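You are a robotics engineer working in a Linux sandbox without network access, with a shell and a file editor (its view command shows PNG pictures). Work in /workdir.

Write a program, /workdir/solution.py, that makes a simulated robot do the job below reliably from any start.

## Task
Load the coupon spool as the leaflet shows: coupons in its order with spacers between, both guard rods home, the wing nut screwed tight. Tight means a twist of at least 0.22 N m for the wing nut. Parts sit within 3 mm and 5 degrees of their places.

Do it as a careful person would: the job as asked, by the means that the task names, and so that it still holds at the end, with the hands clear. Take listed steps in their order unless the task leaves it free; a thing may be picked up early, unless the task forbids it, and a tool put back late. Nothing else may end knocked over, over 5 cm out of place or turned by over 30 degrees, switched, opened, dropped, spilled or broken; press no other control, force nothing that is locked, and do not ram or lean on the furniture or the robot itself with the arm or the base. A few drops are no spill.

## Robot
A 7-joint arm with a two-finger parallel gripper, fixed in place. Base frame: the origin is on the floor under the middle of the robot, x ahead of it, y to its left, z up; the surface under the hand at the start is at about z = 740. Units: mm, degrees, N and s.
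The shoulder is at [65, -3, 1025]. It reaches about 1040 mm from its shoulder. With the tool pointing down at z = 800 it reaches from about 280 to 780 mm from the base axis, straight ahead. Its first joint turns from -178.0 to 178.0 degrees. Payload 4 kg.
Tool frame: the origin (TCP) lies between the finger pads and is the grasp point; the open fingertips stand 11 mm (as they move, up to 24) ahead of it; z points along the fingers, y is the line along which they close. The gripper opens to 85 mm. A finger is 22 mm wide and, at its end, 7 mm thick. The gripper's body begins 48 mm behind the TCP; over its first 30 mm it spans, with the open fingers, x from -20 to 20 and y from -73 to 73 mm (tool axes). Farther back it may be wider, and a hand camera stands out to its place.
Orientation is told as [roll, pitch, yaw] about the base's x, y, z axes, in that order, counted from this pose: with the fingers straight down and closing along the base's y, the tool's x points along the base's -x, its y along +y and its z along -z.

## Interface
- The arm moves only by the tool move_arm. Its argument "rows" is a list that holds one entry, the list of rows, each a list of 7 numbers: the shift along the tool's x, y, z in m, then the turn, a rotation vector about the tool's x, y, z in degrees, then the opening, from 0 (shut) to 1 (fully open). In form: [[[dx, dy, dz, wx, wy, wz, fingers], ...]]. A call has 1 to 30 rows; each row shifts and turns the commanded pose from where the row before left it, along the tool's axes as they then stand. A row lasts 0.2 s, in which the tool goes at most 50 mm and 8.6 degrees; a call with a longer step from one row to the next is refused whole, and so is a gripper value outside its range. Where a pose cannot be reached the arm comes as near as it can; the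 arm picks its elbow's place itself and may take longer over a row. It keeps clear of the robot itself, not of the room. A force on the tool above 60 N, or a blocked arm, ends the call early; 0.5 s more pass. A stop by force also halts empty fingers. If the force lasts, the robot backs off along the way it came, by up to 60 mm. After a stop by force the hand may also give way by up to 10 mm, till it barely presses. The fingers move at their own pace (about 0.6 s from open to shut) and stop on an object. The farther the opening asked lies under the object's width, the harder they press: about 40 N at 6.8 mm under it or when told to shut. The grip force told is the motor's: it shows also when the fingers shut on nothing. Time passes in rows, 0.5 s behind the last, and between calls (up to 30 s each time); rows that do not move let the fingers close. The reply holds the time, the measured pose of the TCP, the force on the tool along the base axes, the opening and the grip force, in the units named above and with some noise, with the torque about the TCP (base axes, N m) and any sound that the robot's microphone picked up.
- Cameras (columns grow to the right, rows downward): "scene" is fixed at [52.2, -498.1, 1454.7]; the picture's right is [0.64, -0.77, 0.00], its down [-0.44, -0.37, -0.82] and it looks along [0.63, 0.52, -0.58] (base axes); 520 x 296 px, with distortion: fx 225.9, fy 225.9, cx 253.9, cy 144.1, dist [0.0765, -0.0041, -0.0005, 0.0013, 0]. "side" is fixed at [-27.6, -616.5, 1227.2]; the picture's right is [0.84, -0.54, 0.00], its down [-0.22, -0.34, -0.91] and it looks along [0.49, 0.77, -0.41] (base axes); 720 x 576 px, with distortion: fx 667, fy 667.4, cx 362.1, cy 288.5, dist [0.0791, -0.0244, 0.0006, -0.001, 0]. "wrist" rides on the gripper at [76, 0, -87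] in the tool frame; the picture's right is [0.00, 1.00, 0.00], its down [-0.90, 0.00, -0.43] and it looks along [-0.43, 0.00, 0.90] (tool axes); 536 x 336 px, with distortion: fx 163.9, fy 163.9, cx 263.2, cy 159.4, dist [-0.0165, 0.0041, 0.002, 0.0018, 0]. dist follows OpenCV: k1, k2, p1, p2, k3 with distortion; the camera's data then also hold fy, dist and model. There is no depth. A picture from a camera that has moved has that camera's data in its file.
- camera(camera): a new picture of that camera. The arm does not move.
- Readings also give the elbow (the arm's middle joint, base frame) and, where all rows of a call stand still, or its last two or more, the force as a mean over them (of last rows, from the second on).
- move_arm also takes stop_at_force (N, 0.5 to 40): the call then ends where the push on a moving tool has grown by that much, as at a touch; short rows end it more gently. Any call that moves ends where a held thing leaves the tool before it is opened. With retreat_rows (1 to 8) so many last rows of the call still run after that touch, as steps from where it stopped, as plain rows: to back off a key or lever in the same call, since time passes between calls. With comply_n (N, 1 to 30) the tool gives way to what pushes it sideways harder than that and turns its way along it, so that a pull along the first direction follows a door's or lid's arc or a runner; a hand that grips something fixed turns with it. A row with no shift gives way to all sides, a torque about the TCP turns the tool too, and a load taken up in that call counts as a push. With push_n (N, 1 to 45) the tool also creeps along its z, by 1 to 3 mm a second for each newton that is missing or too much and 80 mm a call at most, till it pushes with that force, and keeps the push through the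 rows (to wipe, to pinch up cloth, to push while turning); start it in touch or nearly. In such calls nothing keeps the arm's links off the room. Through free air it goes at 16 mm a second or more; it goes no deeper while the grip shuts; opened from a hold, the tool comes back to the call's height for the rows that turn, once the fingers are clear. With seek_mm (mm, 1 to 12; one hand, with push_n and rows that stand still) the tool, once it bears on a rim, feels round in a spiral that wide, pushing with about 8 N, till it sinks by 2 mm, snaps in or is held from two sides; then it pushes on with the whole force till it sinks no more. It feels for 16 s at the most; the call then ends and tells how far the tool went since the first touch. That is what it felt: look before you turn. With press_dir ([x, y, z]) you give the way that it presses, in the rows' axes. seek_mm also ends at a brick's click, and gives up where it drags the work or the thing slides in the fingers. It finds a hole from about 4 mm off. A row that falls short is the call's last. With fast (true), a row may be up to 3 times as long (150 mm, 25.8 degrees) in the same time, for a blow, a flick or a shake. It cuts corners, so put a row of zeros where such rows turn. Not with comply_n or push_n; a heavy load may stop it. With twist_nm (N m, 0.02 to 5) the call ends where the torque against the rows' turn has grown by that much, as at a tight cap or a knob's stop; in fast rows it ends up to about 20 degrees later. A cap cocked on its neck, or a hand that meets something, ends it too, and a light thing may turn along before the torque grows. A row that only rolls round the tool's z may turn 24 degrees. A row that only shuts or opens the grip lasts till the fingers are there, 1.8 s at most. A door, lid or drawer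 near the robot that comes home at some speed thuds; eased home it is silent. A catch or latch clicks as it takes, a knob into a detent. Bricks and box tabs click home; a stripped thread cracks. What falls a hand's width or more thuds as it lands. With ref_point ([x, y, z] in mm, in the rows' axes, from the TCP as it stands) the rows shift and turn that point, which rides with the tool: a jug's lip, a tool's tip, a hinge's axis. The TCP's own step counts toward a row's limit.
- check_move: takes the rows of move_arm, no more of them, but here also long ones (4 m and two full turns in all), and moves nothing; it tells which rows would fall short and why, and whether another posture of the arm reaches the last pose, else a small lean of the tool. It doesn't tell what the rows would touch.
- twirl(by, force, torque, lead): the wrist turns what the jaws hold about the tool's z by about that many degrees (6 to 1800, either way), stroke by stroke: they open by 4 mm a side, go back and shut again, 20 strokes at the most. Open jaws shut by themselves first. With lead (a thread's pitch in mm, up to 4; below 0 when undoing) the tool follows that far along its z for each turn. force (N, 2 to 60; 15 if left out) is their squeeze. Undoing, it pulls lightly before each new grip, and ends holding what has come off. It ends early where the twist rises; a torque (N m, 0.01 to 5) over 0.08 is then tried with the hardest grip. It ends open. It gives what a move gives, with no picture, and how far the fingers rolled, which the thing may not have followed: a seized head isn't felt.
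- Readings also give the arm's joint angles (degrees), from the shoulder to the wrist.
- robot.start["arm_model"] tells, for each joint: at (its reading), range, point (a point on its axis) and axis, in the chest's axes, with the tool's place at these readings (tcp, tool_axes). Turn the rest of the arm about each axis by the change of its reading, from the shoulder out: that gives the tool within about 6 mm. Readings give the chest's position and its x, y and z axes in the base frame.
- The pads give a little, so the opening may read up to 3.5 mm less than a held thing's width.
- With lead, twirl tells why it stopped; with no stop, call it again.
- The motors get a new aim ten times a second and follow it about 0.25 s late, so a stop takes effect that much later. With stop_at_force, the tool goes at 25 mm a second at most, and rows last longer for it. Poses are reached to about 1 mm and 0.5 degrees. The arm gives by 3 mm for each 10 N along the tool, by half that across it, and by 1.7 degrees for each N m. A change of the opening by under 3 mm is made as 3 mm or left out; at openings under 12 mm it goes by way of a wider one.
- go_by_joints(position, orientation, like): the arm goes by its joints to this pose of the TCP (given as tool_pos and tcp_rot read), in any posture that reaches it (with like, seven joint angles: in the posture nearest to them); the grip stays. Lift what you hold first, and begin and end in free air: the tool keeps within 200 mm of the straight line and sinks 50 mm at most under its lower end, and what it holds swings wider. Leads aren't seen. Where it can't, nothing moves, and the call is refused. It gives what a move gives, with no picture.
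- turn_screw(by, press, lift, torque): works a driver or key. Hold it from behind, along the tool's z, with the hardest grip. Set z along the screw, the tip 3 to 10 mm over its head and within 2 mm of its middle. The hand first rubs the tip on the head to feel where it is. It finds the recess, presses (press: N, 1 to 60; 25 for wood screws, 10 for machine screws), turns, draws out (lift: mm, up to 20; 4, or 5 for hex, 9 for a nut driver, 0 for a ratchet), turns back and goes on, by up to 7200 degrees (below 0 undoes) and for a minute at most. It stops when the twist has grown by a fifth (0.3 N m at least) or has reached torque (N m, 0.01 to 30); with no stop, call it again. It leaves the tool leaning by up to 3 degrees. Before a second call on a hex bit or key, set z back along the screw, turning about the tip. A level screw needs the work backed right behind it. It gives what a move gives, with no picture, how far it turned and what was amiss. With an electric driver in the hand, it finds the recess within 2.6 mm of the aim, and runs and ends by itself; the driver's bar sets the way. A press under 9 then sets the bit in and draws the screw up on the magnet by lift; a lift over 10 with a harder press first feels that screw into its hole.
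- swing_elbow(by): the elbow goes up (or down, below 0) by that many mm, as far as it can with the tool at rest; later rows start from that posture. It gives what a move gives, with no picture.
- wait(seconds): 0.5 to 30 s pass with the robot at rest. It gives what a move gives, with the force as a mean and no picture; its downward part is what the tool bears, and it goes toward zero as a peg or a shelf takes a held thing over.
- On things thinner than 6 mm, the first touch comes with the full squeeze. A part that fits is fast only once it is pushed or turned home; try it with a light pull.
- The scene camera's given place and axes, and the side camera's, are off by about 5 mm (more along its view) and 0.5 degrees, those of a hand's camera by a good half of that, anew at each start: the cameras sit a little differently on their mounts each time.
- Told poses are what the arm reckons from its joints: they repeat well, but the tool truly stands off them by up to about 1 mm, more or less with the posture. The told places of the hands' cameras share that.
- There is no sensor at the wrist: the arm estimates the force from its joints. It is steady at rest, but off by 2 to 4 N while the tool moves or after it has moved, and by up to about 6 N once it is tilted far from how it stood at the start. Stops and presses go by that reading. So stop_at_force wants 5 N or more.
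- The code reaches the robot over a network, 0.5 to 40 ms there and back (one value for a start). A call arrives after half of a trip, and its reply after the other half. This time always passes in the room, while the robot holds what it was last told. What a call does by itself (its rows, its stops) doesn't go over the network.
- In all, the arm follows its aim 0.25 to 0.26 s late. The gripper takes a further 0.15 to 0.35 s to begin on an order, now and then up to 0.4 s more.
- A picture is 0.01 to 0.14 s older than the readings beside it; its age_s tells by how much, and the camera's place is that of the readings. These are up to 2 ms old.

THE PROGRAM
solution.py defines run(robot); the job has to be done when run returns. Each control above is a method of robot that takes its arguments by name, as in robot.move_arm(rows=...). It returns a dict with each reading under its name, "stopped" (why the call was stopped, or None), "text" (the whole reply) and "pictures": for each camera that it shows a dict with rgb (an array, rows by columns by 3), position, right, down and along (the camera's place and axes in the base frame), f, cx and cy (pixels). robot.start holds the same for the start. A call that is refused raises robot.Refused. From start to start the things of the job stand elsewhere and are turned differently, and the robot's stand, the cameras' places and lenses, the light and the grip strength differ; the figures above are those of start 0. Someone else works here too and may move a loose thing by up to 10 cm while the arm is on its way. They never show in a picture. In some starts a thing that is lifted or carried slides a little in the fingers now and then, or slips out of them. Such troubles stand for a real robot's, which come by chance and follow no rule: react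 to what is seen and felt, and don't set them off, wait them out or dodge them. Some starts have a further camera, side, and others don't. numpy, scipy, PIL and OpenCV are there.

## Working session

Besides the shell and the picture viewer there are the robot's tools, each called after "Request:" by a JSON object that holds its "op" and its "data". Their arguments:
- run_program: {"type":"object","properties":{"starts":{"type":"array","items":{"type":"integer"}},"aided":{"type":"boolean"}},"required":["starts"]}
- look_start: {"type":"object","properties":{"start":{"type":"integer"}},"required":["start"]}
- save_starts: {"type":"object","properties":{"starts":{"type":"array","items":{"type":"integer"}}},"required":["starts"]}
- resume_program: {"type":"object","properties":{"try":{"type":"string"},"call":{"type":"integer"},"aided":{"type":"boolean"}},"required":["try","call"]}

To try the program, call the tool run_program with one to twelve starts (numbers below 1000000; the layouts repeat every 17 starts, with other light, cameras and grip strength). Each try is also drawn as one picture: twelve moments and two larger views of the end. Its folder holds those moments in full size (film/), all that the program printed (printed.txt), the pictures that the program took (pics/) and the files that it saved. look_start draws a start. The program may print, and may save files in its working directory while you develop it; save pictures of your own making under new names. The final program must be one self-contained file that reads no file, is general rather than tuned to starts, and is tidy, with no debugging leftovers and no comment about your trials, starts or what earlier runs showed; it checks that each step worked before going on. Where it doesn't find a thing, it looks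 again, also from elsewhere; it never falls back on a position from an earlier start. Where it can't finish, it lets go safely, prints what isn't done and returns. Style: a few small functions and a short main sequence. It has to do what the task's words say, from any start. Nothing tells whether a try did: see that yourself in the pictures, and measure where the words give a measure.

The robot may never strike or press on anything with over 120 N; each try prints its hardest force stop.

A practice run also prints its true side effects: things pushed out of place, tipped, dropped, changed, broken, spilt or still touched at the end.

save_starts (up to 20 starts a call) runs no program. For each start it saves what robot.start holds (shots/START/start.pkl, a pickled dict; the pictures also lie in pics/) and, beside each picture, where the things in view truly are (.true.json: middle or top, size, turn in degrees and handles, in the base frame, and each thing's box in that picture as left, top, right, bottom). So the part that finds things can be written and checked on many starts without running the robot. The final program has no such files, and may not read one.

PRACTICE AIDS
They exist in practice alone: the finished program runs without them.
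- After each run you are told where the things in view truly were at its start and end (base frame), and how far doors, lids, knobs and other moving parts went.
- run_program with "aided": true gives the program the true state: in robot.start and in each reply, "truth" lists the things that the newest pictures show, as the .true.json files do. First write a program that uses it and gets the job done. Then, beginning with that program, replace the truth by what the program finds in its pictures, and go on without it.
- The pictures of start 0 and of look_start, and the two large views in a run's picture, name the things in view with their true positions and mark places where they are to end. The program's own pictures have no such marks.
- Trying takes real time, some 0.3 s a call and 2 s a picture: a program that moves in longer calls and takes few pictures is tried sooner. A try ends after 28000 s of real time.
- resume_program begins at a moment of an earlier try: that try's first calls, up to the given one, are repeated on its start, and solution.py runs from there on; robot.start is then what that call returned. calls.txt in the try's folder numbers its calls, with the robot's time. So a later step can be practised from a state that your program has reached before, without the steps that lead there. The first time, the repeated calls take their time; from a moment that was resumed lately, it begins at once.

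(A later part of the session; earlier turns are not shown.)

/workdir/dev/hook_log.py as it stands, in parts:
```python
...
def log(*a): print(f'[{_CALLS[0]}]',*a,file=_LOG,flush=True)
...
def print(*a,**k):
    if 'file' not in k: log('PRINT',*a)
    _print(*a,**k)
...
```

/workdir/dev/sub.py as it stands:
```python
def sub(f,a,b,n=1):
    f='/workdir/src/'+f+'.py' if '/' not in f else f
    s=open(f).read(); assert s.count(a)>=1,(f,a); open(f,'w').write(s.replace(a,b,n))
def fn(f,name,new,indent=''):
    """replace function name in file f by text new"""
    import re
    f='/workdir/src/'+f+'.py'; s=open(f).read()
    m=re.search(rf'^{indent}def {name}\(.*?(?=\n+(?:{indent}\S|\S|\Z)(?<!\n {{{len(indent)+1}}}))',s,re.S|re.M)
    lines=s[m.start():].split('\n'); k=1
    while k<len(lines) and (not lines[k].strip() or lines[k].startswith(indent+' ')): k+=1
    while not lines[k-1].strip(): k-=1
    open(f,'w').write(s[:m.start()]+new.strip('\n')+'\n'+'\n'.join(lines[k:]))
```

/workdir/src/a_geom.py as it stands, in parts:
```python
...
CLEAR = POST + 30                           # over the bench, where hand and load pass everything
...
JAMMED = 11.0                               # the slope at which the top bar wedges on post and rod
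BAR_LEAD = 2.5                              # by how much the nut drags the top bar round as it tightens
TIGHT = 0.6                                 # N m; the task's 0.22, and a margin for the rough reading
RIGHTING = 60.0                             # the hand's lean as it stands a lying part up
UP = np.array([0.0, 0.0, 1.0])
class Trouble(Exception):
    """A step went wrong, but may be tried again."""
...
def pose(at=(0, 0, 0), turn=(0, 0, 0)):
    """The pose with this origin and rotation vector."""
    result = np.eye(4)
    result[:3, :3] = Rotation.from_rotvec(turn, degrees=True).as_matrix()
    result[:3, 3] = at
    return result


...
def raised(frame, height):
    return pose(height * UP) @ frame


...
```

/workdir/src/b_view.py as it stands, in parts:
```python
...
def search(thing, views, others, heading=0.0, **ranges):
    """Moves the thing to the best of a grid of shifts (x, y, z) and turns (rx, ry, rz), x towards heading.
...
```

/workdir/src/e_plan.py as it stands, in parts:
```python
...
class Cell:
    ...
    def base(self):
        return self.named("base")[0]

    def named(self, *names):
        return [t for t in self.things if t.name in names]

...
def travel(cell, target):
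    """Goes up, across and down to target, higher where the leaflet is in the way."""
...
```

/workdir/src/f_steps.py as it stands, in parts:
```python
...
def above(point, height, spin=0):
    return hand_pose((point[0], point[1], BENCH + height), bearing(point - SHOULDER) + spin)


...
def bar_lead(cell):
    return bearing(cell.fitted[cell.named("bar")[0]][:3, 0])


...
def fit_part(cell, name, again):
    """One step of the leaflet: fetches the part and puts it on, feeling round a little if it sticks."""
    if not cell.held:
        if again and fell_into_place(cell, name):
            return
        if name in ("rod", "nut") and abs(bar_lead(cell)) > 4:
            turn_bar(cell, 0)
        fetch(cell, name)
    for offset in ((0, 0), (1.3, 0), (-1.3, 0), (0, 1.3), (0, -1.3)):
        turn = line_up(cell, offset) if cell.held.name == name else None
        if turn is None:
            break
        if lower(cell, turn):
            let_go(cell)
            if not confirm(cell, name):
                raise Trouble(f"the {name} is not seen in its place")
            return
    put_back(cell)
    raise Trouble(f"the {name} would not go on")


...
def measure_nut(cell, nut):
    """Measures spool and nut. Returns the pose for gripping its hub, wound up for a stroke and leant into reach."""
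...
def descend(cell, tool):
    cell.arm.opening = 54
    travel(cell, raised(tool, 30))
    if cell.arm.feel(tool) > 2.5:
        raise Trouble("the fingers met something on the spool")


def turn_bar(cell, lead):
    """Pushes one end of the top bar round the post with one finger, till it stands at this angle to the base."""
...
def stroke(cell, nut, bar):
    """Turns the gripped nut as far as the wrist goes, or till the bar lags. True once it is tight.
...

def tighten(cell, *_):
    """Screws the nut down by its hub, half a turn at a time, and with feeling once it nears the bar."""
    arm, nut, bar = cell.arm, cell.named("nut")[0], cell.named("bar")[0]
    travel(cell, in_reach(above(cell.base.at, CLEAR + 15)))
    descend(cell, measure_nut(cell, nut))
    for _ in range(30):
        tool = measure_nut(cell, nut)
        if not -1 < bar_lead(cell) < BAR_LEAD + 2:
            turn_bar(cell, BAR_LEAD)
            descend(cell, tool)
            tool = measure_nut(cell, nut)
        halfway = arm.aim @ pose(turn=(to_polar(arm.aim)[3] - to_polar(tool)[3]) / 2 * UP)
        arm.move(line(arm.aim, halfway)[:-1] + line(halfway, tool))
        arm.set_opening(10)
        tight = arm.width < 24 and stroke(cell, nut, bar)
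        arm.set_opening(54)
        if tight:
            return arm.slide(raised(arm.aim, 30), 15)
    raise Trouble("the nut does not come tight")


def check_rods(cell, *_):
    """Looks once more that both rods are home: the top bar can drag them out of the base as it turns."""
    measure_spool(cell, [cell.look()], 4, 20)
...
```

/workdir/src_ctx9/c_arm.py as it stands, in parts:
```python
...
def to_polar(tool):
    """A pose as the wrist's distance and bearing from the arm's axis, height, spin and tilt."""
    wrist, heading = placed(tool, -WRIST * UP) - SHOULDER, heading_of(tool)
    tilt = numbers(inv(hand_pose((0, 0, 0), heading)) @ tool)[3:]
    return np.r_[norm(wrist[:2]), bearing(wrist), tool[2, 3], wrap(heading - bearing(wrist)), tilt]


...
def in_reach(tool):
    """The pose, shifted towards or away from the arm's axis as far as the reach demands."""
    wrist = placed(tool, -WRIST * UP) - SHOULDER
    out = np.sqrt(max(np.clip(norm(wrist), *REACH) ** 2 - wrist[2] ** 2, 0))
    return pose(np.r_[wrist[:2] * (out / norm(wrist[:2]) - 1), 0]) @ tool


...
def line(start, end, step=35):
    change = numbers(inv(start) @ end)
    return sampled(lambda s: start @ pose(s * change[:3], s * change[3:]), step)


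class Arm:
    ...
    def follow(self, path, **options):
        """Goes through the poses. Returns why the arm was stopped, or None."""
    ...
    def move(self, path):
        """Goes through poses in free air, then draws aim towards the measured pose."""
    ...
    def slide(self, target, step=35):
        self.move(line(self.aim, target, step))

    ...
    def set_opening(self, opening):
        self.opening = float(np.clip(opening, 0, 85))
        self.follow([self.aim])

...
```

```bash
cd /workdir && grep -n "" runs/048_start186/log.txt | sed -n 1040,1145p | cut -c1-230; grep -c "> turn_bar" runs/04*/log.txt runs/03*/log.txt | grep -v ":0" | tr '\n' ' '
```

```text
1040:[751]     wait T [-0.01, -0.06, 0.0] F [-0.5, 0.1, -3.0]
1041:[752]   q bar 0.95 at [484.91 467.71 865.48] tilt 0.0 yaw -68.9 err [-0.09  0.71 -0.51] true tilt 0 yaw -69.0 
1042:[752]   q base 0.84 at [484.25 467.44 739.98] tilt 0.0 yaw -69.3 err [0.27 0.43 6.73] true tilt 0 yaw -69.0 
1043:[753]     mv 3  [483.9, 467.3, 903.0] [-0.1, -0.3, -97.2] F [-4.0, -0.6, -1.2] T -0.1 w 17.6 38.2 j [46, 51, -3, 53, 3, 76, 34] t 1306.3 
1044:[754]     wait T [-0.01, -0.08, -0.11] F [-3.9, -0.5, -1.2]
1045:[755]   q bar 0.81 at [484.84 467.8  865.48] tilt 0.0 yaw -68.8 err [-0.16  0.8  -0.51] true tilt 0 yaw -69.0 
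1046:[755]   q base 0.86 at [484.18 467.54 739.98] tilt 0.0 yaw -69.4 err [0.2  0.53 6.73] true tilt 0 yaw -69.0 
1047:[756]     mv 3  [483.9, 467.3, 903.0] [-0.2, -0.1, -112.3] F [-3.0, -1.5, -2.5] T -0.14 w 17.6 38.0 j [48, 51, 0, 53, 0, 76, 20] t 1308.8 
1048:[757]     wait T [0.32, -0.03, -0.16] F [-3.0, -1.6, -2.6]
1049:[758]   q bar 0.89 at [484.38 468.   865.48] tilt 0.0 yaw -68.9 err [-0.62  1.   -0.51] true tilt 0 yaw -69.0 
1050:[758]   q base 0.85 at [484.02 467.84 739.98] tilt 0.0 yaw -69.2 err [0.04 0.84 6.73] true tilt 0 yaw -69.0 
1051:[759]     mv 3  [483.8, 467.3, 903.0] [-0.2, -0.1, -127.3] F [-4.2, -1.7, -1.2] T 0.12 w 17.6 37.9 j [50, 51, 5, 53, -4, 76, 7] t 1311.2 
1052:[760]     wait T [0.22, -0.17, 0.11] F [-4.2, -1.7, -1.2]
1053:[761]   q bar 0.88 at [484.27 467.61 865.48] tilt 0.0 yaw -68.9 err [-0.73  0.61 -0.51] true tilt 0 yaw -69.0 
1054:[761]   q base 0.83 at [483.95 467.49 739.98] tilt 0.0 yaw -69.3 err [-0.04  0.48  6.73] true tilt 0 yaw -69.0 
1055:[762]     mv 3  [483.8, 467.4, 902.9] [-0.1, -0.1, -142.4] F [-5.0, -1.5, -2.2] T 0.06 w 17.6 37.7 j [51, 51, 8, 54, -6, 76, -6] t 1313.6 
1056:[763]     wait T [0.15, -0.37, 0.05] F [-5.1, -1.2, -1.9]
1057:[764]   q bar 0.86 at [484.4  467.45 865.48] tilt 0.0 yaw -68.9 err [-0.6   0.45 -0.51] true tilt 0 yaw -69.0 
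1058:[764]   q base 0.81 at [484.14 467.56 739.98] tilt 0.0 yaw -69.2 err [0.16 0.55 6.73] true tilt 0 yaw -69.0 
1059:[765]     mv 3  [483.8, 467.5, 902.9] [-0.1, -0.3, -157.2] F [-3.3, -0.5, -1.6] T -0.11 w 17.6 38.0 j [52, 51, 11, 53, -9, 76, -20] t 1316.1 
1060:[766]     wait T [-0.09, 0.06, -0.11] F [-3.2, -0.3, -1.7]
1061:[767]   q bar 0.84 at [484.25 467.21 865.48] tilt 0.0 yaw -68.9 err [-0.75  0.21 -0.51] true tilt 0 yaw -69.0 
1062:[767]   q base 0.85 at [483.91 467.55 739.98] tilt 0.0 yaw -69.3 err [-0.07  0.54  6.73] true tilt 0 yaw -69.0 
1063:[768]     mv 3  [483.8, 467.5, 902.8] [-0.2, -0.3, -172.2] F [-3.2, -2.0, -1.8] T -0.06 w 17.6 37.7 j [53, 51, 14, 54, -12, 76, -34] t 1318.5 
1064:[769]     wait T [0.32, -0.04, -0.06] F [-3.3, -2.2, -1.8]
1065:[770]   q bar 0.85 at [484.23 466.96 865.48] tilt 0.0 yaw -68.9 err [-0.77 -0.05 -0.51] true tilt 0 yaw -69.0 
1066:[770]   q base 0.81 at [484.08 467.39 739.98] tilt 0.0 yaw -69.2 err [0.09 0.38 6.73] true tilt 0 yaw -69.0 
1067:[771]     mv 3  [483.8, 467.6, 902.8] [0.0, -0.1, 172.7] F [-3.7, 0.2, -1.4] T -0.05 w 17.6 37.9 j [54, 51, 17, 54, -14, 77, -48] t 1321.0 
1068:[772]     wait T [0.01, 0.26, -0.06] F [-4.0, -0.1, -1.8]
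1069:[773]   q bar 0.82 at [484.42 466.97 865.48] tilt 0.0 yaw -68.9 err [-0.58 -0.03 -0.51] true tilt 0 yaw -69.0 
1070:[773]   q base 0.81 at [484.26 467.66 739.98] tilt 0.0 yaw -69.0 err [0.28 0.66 6.73] true tilt 0 yaw -69.0 
1071:[774]     mv 3  [483.8, 467.6, 902.8] [-0.1, -0.1, 157.9] F [-3.3, 1.0, -2.0] T -0.18 w 17.6 37.6 j [56, 51, 20, 54, -16, 77, -61] t 1323.4 
1072:[775]     wait T [0.32, 0.12, -0.17] F [-3.4, 0.9, -2.0]
1073:[776]   q bar 0.84 at [484.38 467.05 865.48] tilt 0.0 yaw -68.9 err [-0.62  0.05 -0.51] true tilt 0 yaw -69.0 
1074:[776]   q base 0.76 at [483.91 467.62 739.98] tilt 0.0 yaw -69.2 err [-0.07  0.62  6.73] true tilt 0 yaw -69.0 
1075:[777]     mv 3  [483.9, 467.6, 902.8] [-0.1, -0.3, 143.0] F [-3.8, -0.3, -1.4] T 0.0 w 17.6 37.7 j [57, 52, 23, 54, -18, 77, -75] t 1325.8 
1076:[778]     wait T [0.47, -0.22, 0.0] F [-3.9, -0.6, -1.4]
1077:[779]   q bar 0.83 at [484.39 467.07 865.48] tilt 0.0 yaw -69.1 err [-0.61  0.07 -0.51] true tilt 0 yaw -69.0 
1078:[779]   q base 0.72 at [483.9  467.49 739.98] tilt 0.0 yaw -69.3 err [-0.08  0.48  6.73] true tilt 0 yaw -69.0 
1079:[780]     mv 3  [483.9, 467.7, 902.8] [0.0, 0.0, 127.8] F [-2.9, 1.0, -2.9] T 0.03 w 17.6 38.0 j [58, 52, 26, 54, -21, 78, -89] t 1328.2 
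1080:[781]     wait T [0.0, 0.08, 0.04] F [-2.9, 0.9, -2.9]
1081:[782]   q bar 0.92 at [484.46 467.06 865.48] tilt 0.0 yaw -68.9 err [-0.54  0.06 -0.51] true tilt 0 yaw -69.0 
1082:[782]   q base 0.72 at [484.09 467.11 739.98] tilt 0.0 yaw -69.0 err [0.1  0.1  6.73] true tilt 0 yaw -69.0 
1083:[782] < stroke False
1084:[783]     mv 1  [484.1, 467.6, 901.6] [0.0, 0.0, 127.8] F [-0.1, -0.8, 0.9] T -0.14 w 54.4 0.1 j [58, 52, 26, 54, -21, 78, -89] t 1331.9 
1085:[784]   q bar 0.92 at [484.28 467.25 865.48] tilt 0.0 yaw -68.8 err [-0.72  0.25 -0.51] true tilt 0 yaw -69.0 
1086:[784]   q base 0.62 at [483.77 467.61 739.98] tilt 0.0 yaw -69.2 err [-0.22  0.6   6.73] true tilt 0 yaw -69.0 
1087:[784]   q nut 0.72 at [483.97 467.47 876.06] tilt 0.0 yaw 127.7 err [-0.02  0.47 -0.64] true tilt 0 yaw 129.0 
1088:[785]     mv 25  [483.7, 467.3, 903.0] [-0.1, -0.1, -52.4] F [-1.6, -0.9, 1.9] T -0.15 w 54.4 0.1 j [43, 52, -12, 53, 10, 76, 75] t 1338.0 
1089:[786]     mv 1  [484.0, 468.0, 903.6] [-0.1, -0.1, -52.4] F [-0.2, 0.1, 1.1] T -0.18 w 17.6 38.4 j [43, 52, -12, 53, 10, 76, 75] t 1339.5 
1090:[786] > stroke nut bar
1091:[787]     mv 3  [484.1, 468.0, 903.6] [0.0, -0.1, -67.1] F [-1.1, -1.4, 2.6] T -0.14 w 17.6 38.1 j [44, 52, -9, 53, 8, 76, 61] t 1340.6 
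1092:[788]     wait T [0.14, -0.13, -0.15] F [-1.2, -1.5, 2.7]
1093:[789]   q bar 0.93 at [484.96 467.93 865.48] tilt 0.0 yaw -68.9 err [-0.04  0.93 -0.51] true tilt 0 yaw -69.0 
1094:[789]   q base 0.88 at [484.72 468.17 739.98] tilt 0.0 yaw -69.0 err [0.74 1.16 6.73] true tilt 0 yaw -69.0 
1095:[790]     mv 3  [484.2, 468.0, 903.5] [0.0, -0.1, -82.3] F [-1.0, -1.0, 1.3] T -0.11 w 17.6 38.7 j [45, 51, -6, 53, 5, 76, 47] t 1342.9 
1096:[791]     wait T [0.23, -0.14, -0.12] F [-1.3, -0.8, 1.5]
1097:[792]   q bar 0.96 at [485.04 467.47 865.48] tilt 0.0 yaw -68.9 err [ 0.04  0.47 -0.51] true tilt 0 yaw -69.0 
1098:[792]   q base 0.85 at [484.29 467.19 739.98] tilt 0.0 yaw -69.3 err [0.31 0.18 6.73] true tilt 0 yaw -69.0 
1099:[793]     mv 3  [484.3, 468.0, 903.5] [0.0, -0.1, -97.4] F [-0.9, -0.9, 0.2] T -0.01 w 17.6 38.5 j [46, 51, -3, 53, 2, 76, 34] t 1345.3 
1100:[794]     wait T [0.33, -0.14, -0.03] F [-1.0, -0.6, 0.1]
1101:[795]   q bar 0.79 at [485.21 467.77 865.48] tilt 0.0 yaw -68.7 err [ 0.21  0.77 -0.51] true tilt 0 yaw -69.0 
1102:[795]   q base 0.83 at [484.44 467.46 739.98] tilt 0.0 yaw -69.3 err [0.45 0.45 6.73] true tilt 0 yaw -69.0 
1103:[796]     mv 3  [484.4, 468.0, 903.4] [0.0, -0.1, -112.4] F [-0.2, -0.4, 1.5] T -0.21 w 17.6 38.1 j [48, 51, 0, 53, 0, 76, 20] t 1347.7 
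1104:[797]     wait T [0.27, -0.12, -0.23] F [-0.3, -0.8, 1.3]
1105:[798]   q bar 0.89 at [484.65 467.82 865.48] tilt 0.0 yaw -68.9 err [-0.35  0.82 -0.51] true tilt 0 yaw -69.0 
1106:[798]   q base 0.88 at [484.26 467.65 739.98] tilt 0.0 yaw -69.2 err [0.27 0.64 6.73] true tilt 0 yaw -69.0 
1107:[799]     mv 3  [484.5, 468.0, 903.4] [-0.1, -0.1, -127.2] F [-1.4, -0.2, 0.4] T -0.18 w 17.6 38.8 j [49, 51, 3, 53, -2, 76, 6] t 1350.1 
1108:[800]     wait T [0.08, -0.2, -0.19] F [-1.4, -0.4, 0.3]
1109:[801]   q bar 0.89 at [484.37 467.54 865.48] tilt 0.0 yaw -69.0 err [-0.63  0.54 -0.51] true tilt 0 yaw -69.0 
1110:[801]   q base 0.90 at [483.93 467.41 739.98] tilt 0.0 yaw -69.3 err [-0.05  0.4   6.73] true tilt 0 yaw -69.0 
1111:[802]     mv 3  [484.2, 467.9, 903.1] [-0.1, -0.1, -142.2] F [-1.5, -1.1, 1.3] T -0.01 w 17.6 38.4 j [50, 51, 6, 53, -5, 76, -7] t 1352.5 
1112:[803]     wait T [0.26, -0.17, -0.03] F [-1.5, -1.2, 1.3]
1113:[804]   q bar 0.85 at [484.47 467.68 865.48] tilt 0.0 yaw -69.3 err [-0.53  0.68 -0.51] true tilt 0 yaw -69.0 
1114:[804]   q base 0.82 at [484.16 467.76 739.98] tilt 0.0 yaw -69.2 err [0.17 0.76 6.73] true tilt 0 yaw -69.0 
1115:[805]     mv 3  [484.2, 467.8, 903.1] [0.0, -0.1, -157.5] F [2.5, -0.2, 1.6] T -0.05 w 17.6 38.1 j [51, 51, 9, 53, -7, 76, -21] t 1355.0 
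1116:[806]     wait T [-0.02, 0.17, -0.06] F [2.3, 0.2, 1.6]
1117:[807]   q bar 0.81 at [484.32 467.38 865.48] tilt 0.0 yaw -69.6 err [-0.68  0.38 -0.51] true tilt 0 yaw -70.0 
1118:[807]   q base 0.84 at [484.02 467.7  739.98] tilt 0.0 yaw -69.3 err [0.03 0.69 6.73] true tilt 0 yaw -69.0 
1119:[808]     mv 3  [484.2, 467.7, 903.0] [0.1, 0.0, -172.5] F [2.4, 1.1, 1.3] T -0.05 w 17.6 38.2 j [53, 51, 12, 54, -10, 76, -35] t 1357.4 
1120:[809]     wait T [-0.2, -0.1, -0.07] F [2.4, 1.5, 1.5]
1121:[810]   q bar 0.83 at [484.43 467.08 865.48] tilt 0.0 yaw -70.1 err [-0.57  0.08 -0.51] true tilt 0 yaw -70.0 
1122:[810]   q base 0.80 at [484.17 467.46 739.98] tilt 0.0 yaw -69.2 err [0.18 0.45 6.73] true tilt 0 yaw -69.0 
1123:[811]     mv 3  [484.1, 467.7, 903.0] [0.1, 0.2, 172.5] F [1.6, -0.9, 2.7] T 0.06 w 17.6 38.0 j [54, 51, 15, 54, -12, 76, -49] t 1359.9 
1124:[812]     wait T [0.35, 0.05, 0.04] F [1.6, -0.8, 3.1]
1125:[813]   q bar 0.80 at [484.06 467.19 865.48] tilt 0.0 yaw -70.5 err [-0.94  0.19 -0.51] true tilt 0 yaw -71.0 
1126:[813]   q base 0.80 at [483.69 467.82 739.98] tilt 0.0 yaw -69.3 err [-0.3   0.81  6.73] true tilt 0 yaw -69.0 
1127:[814]     mv 3  [484.1, 467.6, 902.9] [0.1, 0.0, 157.8] F [0.9, -2.2, 0.4] T 0.11 w 17.6 37.6 j [55, 51, 18, 54, -14, 77, -62] t 1362.3 
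1128:[815]     wait T [0.26, 0.06, 0.07] F [0.3, -1.8, 0.0]
1129:[816]   q bar 0.77 at [484.48 467.12 865.48] tilt 0.0 yaw -70.6 err [-0.51  0.11 -0.51] true tilt 0 yaw -71.0 
1130:[816]   q base 0.78 at [483.98 467.5  739.98] tilt 0.0 yaw -69.4 err [-0.    0.49  6.73] true tilt 0 yaw -69.0 
1131:[817]     mv 3  [484.1, 467.5, 902.9] [0.1, 0.1, 143.0] F [-1.1, -1.2, 1.3] T -0.02 w 17.6 37.8 j [56, 52, 21, 54, -17, 77, -76] t 1365.5 
1132:[818]     wait T [0.18, -0.19, -0.02] F [-1.1, -1.0, 1.3]
1133:[819]   q bar 0.78 at [484.31 467.13 865.48] tilt 0.0 yaw -70.9 err [-0.69  0.13 -0.51] true tilt 0 yaw -71.0 
1134:[819]   q base 0.83 at [483.81 467.46 739.98] tilt 0.0 yaw -69.2 err [-0.18  0.45  6.73] true tilt 0 yaw -69.0 
1135:[819] < stroke False
1136:[820]     mv 1  [483.6, 468.1, 903.4] [0.1, 0.1, 142.8] F [0.6, -1.7, 1.2] T -0.15 w 54.4 0.1 j [56, 52, 21, 54, -17, 77, -76] t 1368.6 
1137:[821]   q bar 0.82 at [484.58 467.18 865.48] tilt 0.0 yaw -70.9 err [-0.41  0.18 -0.51] true tilt 0 yaw -71.0 
1138:[821]   q base 0.71 at [484.18 467.33 739.98] tilt 0.0 yaw -69.2 err [0.19 0.32 6.73] true tilt 0 yaw -69.0 
1139:[821]   q nut 0.67 at [483.75 467.09 875.48] tilt 0.0 yaw -36.6 err [-0.25  0.09 -1.22] true tilt 0 yaw -36.0 
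1140:[821] > turn_bar 2.5
1141:[822]     mv 23  [504.3, 409.9, 920.8] [0.0, 0.1, -70.9] F [-1.0, -0.4, 1.7] T -0.08 w 54.4 0.1 j [39, 46, -8, 60, 6, 74, 63] t 1374.3 
1142:[823]     mv 8 {'stop_at_force': 7} [504.5, 410.1, 890.5] [0.0, 0.1, -70.9] F [-0.1, -0.2, 0.8] T -0.08 w 54.4 0.1 j [39, 48, -8, 63, 6, 70, 63] t 1376.4 
1143:[824]     mv 11  [517.4, 416.5, 890.0] [-0.2, -0.2, -66.7] F [-3.8, -1.9, 1.7] T -0.12 w 54.8 1.3 j [38, 50, -9, 58, 7, 72, 67] t 1379.2 
1144:[825]     mv 4  [511.4, 411.1, 890.5] [0.3, -0.3, -66.9] F [1.6, -1.4, 0.4] T -0.08 w 54.8 1.3 j [38, 49, -9, 61, 7, 70, 66] t 1380.5 
1145:[826]     mv 9  [482.9, 468.0, 932.8] [0.0, -0.1, -36.6] F [-2.4, -1.4, 1.2] T 0.05 w 54.4 0.0 j [42, 51, -16, 50, 12, 81, 89] t 1382.8 
runs/040_start119/log.txt:1 runs/040_start120/log.txt:1 runs/040_start121/log.txt:1 runs/040_start122/log.txt:1 runs/040_start123/log.txt:2 runs/040_start124/log.txt:1 runs/040_start125/log.txt:1 runs/040_start127/log.txt:1 runs/040_start128/log.txt:2 runs/041_start126/log.txt:1 runs/043_start126/log.txt:1 runs/044_start129/log.txt:2 runs/044_start131/log.txt:4 runs/044_start133/log.txt:5 runs/044_start135/log.txt:2 runs/045_start136/log.txt:2 runs/045_start137/log.txt:2 runs/045_start138/log.txt:1 runs/045_start139/log.txt:1 runs/045_start140/log.txt:2 runs/045_start141/log.txt:1 runs/045_start144/log.txt:2 runs/045_start145/log.txt:2 runs/045_start150/log.txt:1 runs/045_start151/log.txt:1 runs/046_start153/log.txt:1 runs/046_start154/log.txt:2 runs/046_start161/log.txt:1 runs/046_start162/log.txt:1 runs/046_start163/log.txt:2 runs/046_start164/log.txt:1 runs/046_start167/log.txt:1 runs/046_start168/log.txt:1 runs/046_start179/log.txt:1 runs/047_start180/log.txt:1 runs/047_start183/log.txt:1 runs/047_start187/log.txt:1 runs/048_start181/log.txt:2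 runs/048_start184/log.txt:2 runs/048_start185/log.txt:3 runs/048_start186/log.txt:1 runs/048_start187/log.txt:1 runs/048_start188/log.txt:1 runs/032_start67/log.txt:3 runs/033_start69/log.txt:1 runs/033_start70/log.txt:1 runs/033_start76/log.txt:1 runs/033_start77/log.txt:1 runs/033_start78/log.txt:1 runs/033_start79/log.txt:1 runs/033_start82/log.txt:2 runs/033_start83/log.txt:2 runs/034_start69/log.txt:2 runs/036_start100/log.txt:1 runs/036_start101/log.txt:1 runs/036_start85/log.txt:1 runs/036_start88/log.txt:1 runs/036_start89/log.txt:1 runs/036_start90/log.txt:1 runs/036_start91/log.txt:1 runs/036_start92/log.txt:2 runs/036_start93/log.txt:1 runs/036_start97/log.txt:1 runs/036_start98/log.txt:1 runs/036_start99/log.txt:1 runs/038_start110/log.txt:2 runs/038_start111/log.txt:1 runs/038_start112/log.txt:2 runs/038_start113/log.txt:1 runs/038_start114/log.txt:2 runs/038_start115/log.txt:2 runs/038_start116/log.txt:1 runs/038_start117/log.txt:1 runs/038_start118/log.txt:1 runs/038_start97/log.txt:2 runs/039_start118/log.txt:1 
```

```bash
cd /workdir && cat > tmp/tb.py <<'E'
import re,glob,sys
def wrap(a,p=180): return (a+p/2)%p-p/2
for f in sorted(glob.glob('runs/0[34]*/log.txt')):
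    if f<'runs/033': continue
    L=open(f).read().split('\n')
    for i,l in enumerate(L):
        if '> turn_bar' in l:
            def get(rng,name):
                for j in rng:
                    m=re.search(r'q %s .* yaw ([-\d.]+) err'%name,L[j]) or re.search(r'q %s .* yaw ([-\d.]+) '%name,L[j])
                    if m: return float(m.group(1))
            try:
                b0=wrap(get(range(i,0,-1),'bar')-get(range(i,0,-1),'base')); b1=wrap(get(range(i,len(L)),'bar')-get(range(i,len(L)),'base'))
            except Exception: continue
            print(f[5:-8],l.split()[0],l.split()[-1],'%.1f -> %.1f'%(b0,b1), end=' | ')
    m=[l for l in L if 'VERDICT' in l]
    if m and any('> turn_bar' in l for l in L): print(re.findall(r'bar\S+|rod\S+',m[0]))
E
python3 tmp/tb.py
```

```text
033_start69 [555] 2.5 -1.2 -> 0.9 | ['bar870y-1', 'rod819/1.3', 'rod819/0.9']
033_start70 [556] 2.5 -1.6 -> 1.8 | ['bar870y-1', 'rod819/0.2', 'rod819/1.0']
033_start76 [606] 2.5 -1.3 -> 2.3 | ['bar870y-1', 'rod819/0.7', 'rod819/0.7']
033_start77 [626] 2.5 -1.6 -> 1.3 | ['bar870y-1', 'rod819/1.3', 'rod819/2.1']
033_start78 [553] 2.5 -1.2 -> 1.6 | ['bar870y-1', 'rod819/1.6', 'rod819/1.2']
033_start79 [751] 2.5 -1.5 -> 2.4 | ['bar870y-1', 'rod819/0.5', 'rod819/0.8']
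033_start82 [622] 2.5 -1.4 -> 0.7 | 033_start82 [676] 2.5 -1.5 -> -0.6 | ['bar870y0', 'rod819/0.7', 'rod819/0.7']
033_start83 [678] 2.5 -1.8 -> -1.4 | 033_start83 [710] 2.5 -2.2 -> 0.7 | ['bar870y0', 'rod819/0.8', 'rod819/1.5']
034_start69 [368] 0 -4.0 -> 1.4 | 034_start69 [444] 0 -18.3 -> 1.6 | ['bar871y2', 'rod820/0.6', 'rod823/33.2t12']
036_start100 [567] 2.5 -1.7 -> 1.2 | ['bar870y-1', 'rod819/0.9', 'rod819/0.9']
036_start101 [556] 2.5 -1.4 -> 1.6 | ['bar870y-1', 'rod819/0.6', 'rod819/0.9']
036_start85 [626] 2.5 -2.0 -> 0.8 | ['bar870y-1', 'rod819/1.8', 'rod819/1.0']
036_start88 [554] 2.5 -1.8 -> 1.8 | ['bar870y-1', 'rod819/0.4', 'rod819/0.8']
036_start89 [551] 2.5 -1.3 -> 1.8 | ['bar870y-1', 'rod819/0.7', 'rod819/0.7']
036_start90 [558] 2.5 -1.2 -> 2.0 | ['bar870y-1', 'rod819/0.7', 'rod819/0.7']
036_start91 [554] 2.5 -1.6 -> 2.0 | ['bar870y-1', 'rod819/0.5', 'rod819/1.4']
036_start92 [554] 2.5 -1.3 -> 1.8 | 036_start92 [617] 2.5 -1.4 -> -0.7 | ['bar870y0', 'rod819/0.6', 'rod819/0.6']
036_start93 [565] 2.5 -1.4 -> 1.7 | ['bar870y-1', 'rod819/0.8', 'rod819/0.6']
036_start97 [595] 2.5 -1.5 -> 1.5 | ['bar870y-1', 'rod819/0.4', 'rod819/1.4']
036_start98 [562] 2.5 -1.4 -> 0.2 | 036_start99 [570] 2.5 -1.6 -> 1.6 | ['bar870y0', 'rod819/0.5', 'rod819/0.9']
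038_start110 [618] 2.5 -1.5 -> 0.7 | 038_start110 [669] 2.5 -1.5 -> -0.4 | ['bar870y0', 'rod819/1.4', 'rod819/0.9']
038_start111 [603] 2.5 -1.3 -> 1.9 | ['bar870y-1', 'rod819/0.9', 'rod819/1.3']
038_start112 [352] 2.5 -2.2 -> 2.1 | 038_start112 [624] 2.5 -1.0 -> 0.1 | ['bar870y-2', 'rod820/1.6', 'rod820/1.6']
038_start113 [550] 2.5 -2.7 -> 2.0 | ['bar870y-1', 'rod819/1.4', 'rod819/0.5']
038_start114 [349] 2.5 -1.7 -> 2.3 | 038_start114 [633] 2.5 -1.6 -> -0.9 | ['bar870y-2', 'rod819/1.7', 'rod819/1.3']
038_start115 [549] 2.5 -1.4 -> 1.2 | 038_start115 [609] 2.5 -1.8 -> -1.0 | ['bar870y-1', 'rod819/1.0', 'rod819/0.6']
038_start116 [605] 2.5 -1.5 -> 1.8 | ['bar870y-1', 'rod819/0.3', 'rod819/0.3']
038_start117 [568] 2.5 -1.5 -> 1.5 | ['bar870y-1', 'rod819/0.5', 'rod819/1.5']
038_start118 [283] 0 -6.2 -> -0.4 | ['bar871t2y0', 'rod819/0.6']
038_start97 [603] 2.5 -1.6 -> 0.6 | 038_start97 [651] 2.5 -1.7 -> -0.5 | ['bar870y-1', 'rod819/0.6', 'rod819/1.4']
039_start118 [742] 2.5 -1.5 -> 0.4 | ['bar870y-2', 'rod819/1.9', 'rod819/1.5']
040_start119 [589] 2.5 -1.4 -> 1.9 | ['bar870y0', 'rod819/0.7', 'rod819/1.0']
040_start120 [637] 2.5 -1.4 -> 2.6 | ['bar870y0', 'rod819/0.7', 'rod819/0.7']
040_start121 [684] 2.5 -1.8 -> 1.9 | ['bar870y-1', 'rod819/0.5', 'rod819/0.9']
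040_start122 [555] 2.5 -1.4 -> 1.5 | ['bar870y-1', 'rod819/0.8', 'rod819/0.5']
040_start123 [568] 2.5 -1.6 -> 1.6 | 040_start123 [625] 2.5 -1.1 -> -0.5 | ['bar870y0', 'rod819/0.3', 'rod819/1.1']
040_start124 [565] 2.5 -2.0 -> 1.1 | ['bar870y-1', 'rod819/0.9', 'rod819/1.7']
040_start125 [649] 2.5 -1.5 -> 1.0 | ['bar870y-2', 'rod819/1.0', 'rod819/1.0']
040_start127 [563] 2.5 -1.6 -> 2.6 | ['bar870y1', 'rod819/0.8', 'rod819/0.8']
040_start128 [588] 2.5 -1.4 -> 0.4 | 040_start128 [633] 2.5 -1.5 -> -1.0 | ['bar870y0', 'rod819/0.4', 'rod819/1.0']
041_start126 [978] 2.5 -1.4 -> 2.5 | ['bar870y-1', 'rod819/0.9', 'rod819/0.1']
043_start126 [641] 2.5 -1.6 -> 1.3 | ['bar870y-1', 'rod819/0.6', 'rod819/0.6']
044_start129 [554] 2.5 -1.3 -> 1.8 | 044_start129 [604] 2.5 -1.6 -> -0.1 | ['bar870y-1', 'rod819/0.8', 'rod819/1.6']
044_start131 [456] 2.5 -2.3 -> 2.1 | 044_start131 [503] 2.5 -1.7 -> 2.1 | 044_start131 [581] 2.5 -1.6 -> 1.1 | 044_start131 [629] 2.5 -1.4 -> -0.6 | ['bar870y-1', 'rod819/0.9', 'rod819/0.5']
044_start133 [627] 2.5 -60.9 -> 11.0 | 044_start133 [646] 2.5 12.9 -> 4.2 | 044_start133 [802] 2.5 -1.8 -> 2.0 | 044_start133 [880] 2.5 -2.1 -> 2.3 | 044_start133 [925] 2.5 -1.4 -> 2.0 | ['bar870y-1', 'rod830/6.6t11', 'rod830/8.5t10']
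044_start135 [575] 2.5 -1.5 -> -0.1 | 044_start135 [598] 2.5 -1.3 -> -0.1 | ['bar870y-2', 'rod819/0.6', 'rod819/1.5']
045_start136 [642] 2.5 -1.4 -> 1.5 | 045_start136 [689] 2.5 -1.4 -> -0.3 | ['bar870y-1', 'rod819/0.7', 'rod819/0.7']
045_start137 [646] 2.5 -1.1 -> 1.1 | 045_start137 [693] 2.5 -1.5 -> -0.1 | ['bar870y0', 'rod819/0.1', 'rod819/0.9']
045_start138 [593] 2.5 -1.4 -> 1.6 | ['bar870y-1', 'rod819/0.5', 'rod819/1.1']
045_start139 [611] 2.5 -1.3 -> 2.2 | ['bar870y-1', 'rod819/1.9', 'rod819/1.7']
045_start140 [587] 2.5 -2.7 -> 2.4 | 045_start140 [650] 2.5 -1.5 -> -0.6 | ['bar870y-1', 'rod819/0.5', 'rod819/2.1']
045_start141 [669] 2.5 -2.1 -> 1.2 | ['bar870y-2', 'rod819/2.0', 'rod819/2.0']
045_start144 [722] 2.5 -1.5 -> 1.4 | 045_start144 [776] 2.5 -1.4 -> -0.1 | ['bar870y-1', 'rod819/0.5', 'rod819/0.5']
045_start145 [891] 2.5 -1.9 -> 1.7 | 045_start145 [951] 2.5 -1.4 -> -0.7 | ['bar870y-1', 'rod819/1.5', 'rod819/0.7']
045_start150 [612] 2.5 -1.6 -> 2.8 | ['bar870y-1', 'rod819/0.6', 'rod819/0.6']
045_start151 [728] 2.5 -1.5 -> 1.9 | ['bar870y-1', 'rod819/1.0', 'rod819/1.5']
046_start153 [550] 2.5 -1.5 -> 1.5 | ['bar870y-1', 'rod819/1.6', 'rod819/0.7']
046_start154 [599] 2.5 -1.5 -> 0.7 | 046_start154 [656] 2.5 -1.3 -> -0.7 | ['bar870y0', 'rod819/1.3', 'rod819/1.1']
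046_start161 [693] 2.5 -1.4 -> 1.4 | ['bar870y-1', 'rod819/1.5', 'rod819/0.9']
046_start162 [608] 2.5 -1.4 -> 1.7 | ['bar870y0', 'rod819/1.4', 'rod819/0.6']
046_start163 [603] 2.5 -1.3 -> 0.9 | 046_start163 [650] 2.5 -1.5 -> -0.3 | ['bar870y-1', 'rod819/0.6', 'rod819/1.5']
046_start164 [647] 2.5 -1.1 -> 1.8 | ['bar870y-1', 'rod819/1.6', 'rod819/0.7']
046_start167 [579] 2.5 -1.4 -> 0.7 | ['bar870y-1', 'rod819/0.5', 'rod819/1.2']
046_start168 [612] 2.5 -1.8 -> 1.7 | ['bar870y-1', 'rod819/1.5', 'rod819/1.1']
046_start179 [796] 2.5 -1.6 -> 2.1 | ['bar870y-1', 'rod819/1.1', 'rod819/0.4']
047_start180 [1028] 2.5 -1.3 -> 2.0 | ['bar870y-1', 'rod819/1.3', 'rod819/0.3']
047_start183 [735] 2.5 -1.7 -> 1.6 | ['bar870y-1', 'rod819/0.5', 'rod819/1.4']
047_start187 [1074] 2.5 -1.6 -> 1.8 | ['bar870y-1', 'rod819/1.7', 'rod819/0.6']
048_start181 [701] 2.5 -1.7 -> 1.4 | 048_start181 [751] 2.5 -1.7 -> 0.1 | ['bar870y0', 'rod819/0.5', 'rod819/0.9']
048_start184 [619] 2.5 -1.4 -> 1.2 | 048_start184 [676] 2.5 -1.5 -> -0.2 | ['bar870y0', 'rod819/0.6', 'rod819/0.6']
048_start185 [583] 2.5 -1.8 -> 2.0 | 048_start185 [846] 2.5 -1.3 -> 0.6 | 048_start185 [897] 2.5 -1.6 -> -0.3 | ['bar870y-1', 'rod819/1.6', 'rod819/1.6']
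048_start186 [821] 2.5 -1.7 -> 12.8 | ['bar870y10', 'rod820/5.8t5', 'rod820/6.7t5']
048_start187 [754] 2.5 -1.9 -> 0.1 | ['bar870y-1', 'rod819/0.8', 'rod819/0.9']
048_start188 [586] 2.5 -1.4 -> 2.2 | ['bar870y0', 'rod819/1.3', 'rod819/0.7']
```

```bash
cd /workdir && sed -n 818,832p runs/048_start186/calls.txt | cut -c1-300; cat dev/main_resume.py; ls dev
```

```text
818 1366.5 s wait
819 1366.5 s camera
820 1368.6 s move_arm
821 1368.6 s camera
822 1374.3 s move_arm
823 1376.4 s move_arm
824 1379.2 s move_arm
825 1380.5 s move_arm
826 1382.8 s move_arm
827 1384.7 s move_arm
828 1384.7 s camera
829 1386.3 s move_arm
830 1387.8 s move_arm
831 1389.0 s move_arm
832 1390.0 s wait
def run(robot):
    robot=Counted(robot)
    try:
        import glob
        def same(f):
            r=pickle.load(open(f,'rb'))['reading']; return norm(np.subtract(r['tool_pos'],robot.start.get('tool_pos',r['tool_pos'])))+abs(r['time']-robot.start['time'])/100
        f=min(glob.glob(STATE),key=same); log('STATE',f,same(f))
        cell=load_state(robot,f)
        once=[globals().get('AGAIN',0)]
        def step(c,n,again):
            if once[0]: once[0]=0; raise Trouble('resumed')
            return fit_part(c,n,again)
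        try:
            for name in STEPS[len(cell.fitted):]: persist(cell,step,name)
            if globals().get('TIGHTEN',1): persist(cell,tighten,'tightening'); persist(cell,check_rods,'rod check')
        except Trouble as t: print('Not done',t)
        withdraw(cell); verdict(robot)
    except Exception: log(traceback.format_exc()); raise
    finally:
        for i in range(0,len(_TILES),40): cv2.imwrite(f'tiles{i//40}.jpg',np.clip(grid(_TILES[i:i+40],8),0,255).astype(np.uint8)[...,::-1])
        pickle.dump(_PICS,open('pics.pkl','wb'))
base0.py
build.sh
conf.py
crops.py
data.py
drops.py
fit_nut.py
hook_drop.py
hook_drop2.py
hook_lean.py
hook_log.py
hook_truth.py
last.sh
lk.py
load.py
main1.py
main2.py
main3.py
main4.py
main5.py
main6.py
main_resume.py
mem.py
mk_layouts.py
mont.py
moved.py
pics.py
replay.py
show.py
show2.py
show3.py
show_confirm.py
st.py
stat.py
strays.py
sub.py
sum.sh
t.py
t1.py
t10.py
t11.py
t12.py
t2.py
t3.py
t4.py
t5.py
t6.py
t7.py
t8.py
t9.py
test_base.py
test_cal.py
test_colour.py
test_confirm.py
test_confirm2.py
test_find.py
test_fit.py
test_held.py
test_lying.py
test_nut.py
test_plan.py
test_plan2.py
test_plan3.py
test_rod.py
test_slant.py
test_spool.py
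test_stray.py
test_survey.py
test_tall.py
track.py
tw.py
util.py
v0.py
v1.py
```

```bash
cd /workdir && for r in 048_start188 048_start185 048_start184 046_start168; do grep -A7 "> turn_bar" runs/$r/log.txt | head -6 | cut -c1-190; echo; done
```

```text
[586] > turn_bar 2.5
[587]     mv 13  [430.7, 320.8, 920.1] [-0.3, -0.1, -127.0] F [-0.7, 0.6, -0.7] T -0.1 w 53.6 0.0 j [33, 32, -12, 88, 7, 61, 6] t 870.1 
[588]     mv 7 {'stop_at_force': 7} [430.7, 320.6, 890.5] [-0.3, -0.1, -127.1] F [-0.5, 0.3, -0.6] T -0.02 w 53.6 0.0 j [33, 34, -12, 90, 8, 56, 6] t 872.0 
[589]     mv 11  [443.0, 312.8, 890.7] [0.0, 0.0, -123.3] F [-3.1, 1.5, -1.1] T 0.05 w 54.0 1.1 j [31, 35, -13, 90, 9, 57, 10] t 874.7 
[590]     mv 4  [434.4, 318.6, 891.0] [0.1, 0.1, -123.3] F [-1.1, 0.3, -1.2] T -0.03 w 53.6 0.0 j [32, 34, -13, 90, 9, 56, 9] t 876.0 
[591]     mv 19  [467.2, 368.3, 933.0] [-0.1, 0.0, -15.3] F [-0.5, 1.3, -1.7] T 0.02 w 53.6 0.1 j [22, 43, -39, 73, 27, 73, 104] t 880.4 

[583] > turn_bar 2.5
[584]     mv 8  [415.7, 410.4, 920.1] [0.0, -0.1, -158.9] F [0.6, 0.0, -0.9] T -0.06 w 54.0 0.1 j [55, 38, 12, 77, -8, 66, -22] t 1044.9 
[585]     mv 7 {'stop_at_force': 7} [415.7, 410.4, 890.0] [0.0, -0.1, -158.9] F [1.8, -0.4, 0.0] T -0.01 w 54.0 0.1 j [55, 40, 11, 79, -8, 62, -22] t 1046.8 
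[586]     mv 11  [422.6, 396.8, 890.7] [-0.1, 0.0, -154.2] F [0.0, 0.2, -0.7] T 0.01 w 54.0 0.4 j [53, 39, 10, 81, -7, 61, -16] t 1049.6 
[587]     mv 4  [417.6, 406.3, 890.2] [0.0, 0.0, -154.2] F [1.2, -1.1, -0.3] T 0.03 w 54.0 0.1 j [54, 39, 10, 80, -7, 62, -17] t 1050.9 
[588]     mv 9  [471.4, 431.4, 939.8] [-0.2, 0.0, -127.5] F [1.8, -1.3, -0.2] T 0.09 w 54.0 0.1 j [48, 44, 3, 61, -2, 76, 8] t 1053.2 

[619] > turn_bar 2.5
[620]     mv 12  [447.7, 362.5, 920.1] [0.0, -0.1, -62.1] F [-1.6, -0.6, 2.5] T -0.18 w 54.4 0.1 j [34, 37, -15, 79, 10, 65, 67] t 931.1 
[621]     mv 7 {'stop_at_force': 7} [447.6, 362.8, 889.6] [0.0, -0.1, -62.1] F [-0.3, -1.5, 2.6] T -0.18 w 54.4 0.0 j [35, 39, -14, 82, 10, 61, 67] t 933.0 
[622]     mv 11  [459.7, 370.2, 889.6] [-0.3, -0.1, -58.3] F [-3.9, -1.4, 2.4] T -0.2 w 55.3 1.3 j [34, 41, -15, 78, 11, 63, 70] t 935.7 
[623]     mv 4  [451.9, 364.5, 890.2] [-0.2, -0.1, -58.4] F [0.8, -0.9, 2.9] T -0.22 w 54.7 0.0 j [34, 40, -16, 80, 11, 62, 70] t 937.0 
[624]     mv 14  [419.2, 415.3, 933.0] [-0.2, -0.1, -123.3] F [-1.3, -0.7, 2.1] T -0.06 w 54.7 0.1 j [49, 38, 0, 74, 0, 69, 8] t 940.3 

[612] > turn_bar 2.5
[613]     mv 11  [414.9, 409.0, 920.2] [-0.2, -0.1, -158.6] F [-0.6, -0.6, 2.6] T 0.05 w 53.6 0.1 j [50, 37, 3, 77, -2, 66, -26] t 878.7 
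[614]     mv 7 {'stop_at_force': 7} [415.6, 410.0, 890.2] [-0.2, -0.1, -158.6] F [0.5, 0.6, 2.3] T 0.15 w 53.6 0.0 j [50, 39, 3, 79, -2, 61, -26] t 880.6 
[615]     mv 11  [421.6, 396.9, 890.6] [-0.1, -0.2, -154.4] F [-1.4, 4.6, -0.6] T 0.04 w 54.0 1.3 j [48, 39, 2, 80, -1, 61, -21] t 883.4 
[616]     mv 4  [417.0, 405.6, 889.8] [0.0, -0.1, -154.5] F [1.9, 0.7, 1.2] T 0.06 w 53.6 0.0 j [49, 39, 2, 80, -1, 61, -22] t 884.7 
[617]     mv 12  [470.9, 431.1, 932.5] [-0.1, -0.1, -102.5] F [1.1, -0.4, 1.2] T 0.21 w 53.6 0.1 j [41, 45, -10, 61, 8, 75, 27] t 887.6 
```

```bash
cd /workdir && cp -r src src_ctx10 && python3 - <<'E'
import sys; sys.path.insert(0,'dev')
from sub import *
sub('a_geom','''BAR_LEAD = 2.5                              # by how much the nut drags the top bar round as it tightens
''','''BAR_LEAD = 2.5                              # by how much the nut drags the top bar round as it tightens
ASKEW = 4.0                                 # the most by which the top bar may be turned against the base
''')
sub('f_steps','abs(bar_lead(cell)) > 4:','abs(bar_lead(cell)) > ASKEW:')
fn('f_steps','tighten','''def tighten(cell, *_):
    """Screws the nut down by its hub, half a turn at a time. It is eased if the top bar cannot be set square."""
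    arm, nut, bar, tight = cell.arm, cell.named("nut")[0], cell.named("bar")[0], False
    travel(cell, in_reach(above(cell.base.at, CLEAR + 15)))
    descend(cell, measure_nut(cell, nut))
    for _ in range(30):
        tool = measure_nut(cell, nut)
        if tight and abs(bar_lead(cell)) < ASKEW:
            return arm.slide(raised(arm.aim, 30), 15)
        if not -1 < bar_lead(cell) < ASKEW:
            turn_bar(cell, BAR_LEAD)
            descend(cell, tool)
            tool = measure_nut(cell, nut)
        halfway = arm.aim @ pose(turn=(to_polar(arm.aim)[3] - to_polar(tool)[3]) / 2 * UP)
        arm.move(line(arm.aim, halfway)[:-1] + line(halfway, tool))
        arm.set_opening(10)
        askew = abs(bar_lead(cell)) > ASKEW
        if askew:
            arm.follow(line(arm.aim, arm.aim @ pose(turn=-20 * UP)))
        tight = arm.width < 24 and not askew and stroke(cell, nut, bar)
        arm.set_opening(54)
    raise Trouble("the nut does not come tight")
''')
E
grep -n "PRINT\|< plan_grip\|> pick" runs/048_start182/log.txt | cut -c1-200 | head -50
```

```text
27:[29] > pick copper
29:[29] < plan_grip (48, array([0. , 0. , 2.5]), 345, 0, 16, 0)
43:[40] PRINT DROP copper over coated 21 z 853.0
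44:[40] PRINT Trouble with the copper: staged
77:[76] > pick copper
79:[76] < plan_grip (48, array([0. , 0. , 2.5]), 345, 8, 16, 0)
89:[84] PRINT Trouble with the copper: the copper was not gripped squarely
119:[117] > pick copper
121:[117] < plan_grip (48, array([0. , 0. , 2.5]), 285, 8, 16, 0)
132:[126] PRINT Trouble with the copper: the copper was not gripped squarely
164:[161] > pick copper
166:[161] < plan_grip (48, array([0. , 0. , 2.5]), 315, 8, 16, 0)
176:[169] PRINT Trouble with the copper: the copper was not gripped squarely
209:[205] > pick copper
211:[205] < plan_grip (48, array([0. , 0. , 2.5]), 105, -8, 16, 0)
221:[213] PRINT Trouble with the copper: the copper was not gripped squarely
251:[246] > pick copper
253:[246] < plan_grip (48, array([0. , 0. , 2.5]), 135, -8, 16, 0)
264:[255] PRINT Trouble with the copper: the copper was not gripped squarely
295:[289] > pick copper
297:[289] < plan_grip (48, array([0. , 0. , 2.5]), 285, 8, 16, 0)
308:[298] PRINT Trouble with the copper: the copper was not gripped squarely
339:[332] > pick copper
341:[332] < plan_grip (48, array([0. , 0. , 2.5]), 180, -8, 16, 0)
376:[354] > pick spacer
378:[354] < plan_grip (23, array([0., 0., 7.]), 45, 0, 16, 0)
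411:[373] > pick scaled
413:[373] < plan_grip (48, array([0. , 0. , 2.5]), 345, 8, 16, 0)
445:[392] > pick spacer
447:[392] < plan_grip (23, array([0., 0., 7.]), 75, 0, 16, 0)
480:[411] > pick brass
482:[411] < plan_grip (48, array([0. , 0. , 2.5]), 345, 0, 16, 0)
495:[422] PRINT DROP brass over aluminium 32 z 875.0
496:[422] PRINT Trouble with the brass: staged
528:[457] > pick brass
530:[457] < plan_grip (48, array([0. , 0. , 2.5]), 15, 8, 16, 0)
539:[465] PRINT Trouble with the brass: the brass was not gripped squarely
570:[499] > pick brass
572:[499] < plan_grip (48, array([0. , 0. , 2.5]), 315, 8, 16, 0)
582:[507] PRINT Trouble with the brass: the brass was not gripped squarely
613:[541] > pick brass
615:[541] < plan_grip (48, array([0. , 0. , 2.5]), 195, -8, 16, 0)
626:[551] PRINT Trouble with the brass: the brass was not gripped squarely
659:[587] > pick brass
661:[587] < plan_grip (48, array([0. , 0. , 2.5]), 135, -8, 16, 0)
672:[596] PRINT Trouble with the brass: the brass was not gripped squarely
702:[629] > pick brass
704:[629] < plan_grip (48, array([0. , 0. , 2.5]), 15, 8, 16, 0)
713:[637] PRINT Trouble with the brass: the brass was not gripped squarely
744:[671] > pick brass
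```

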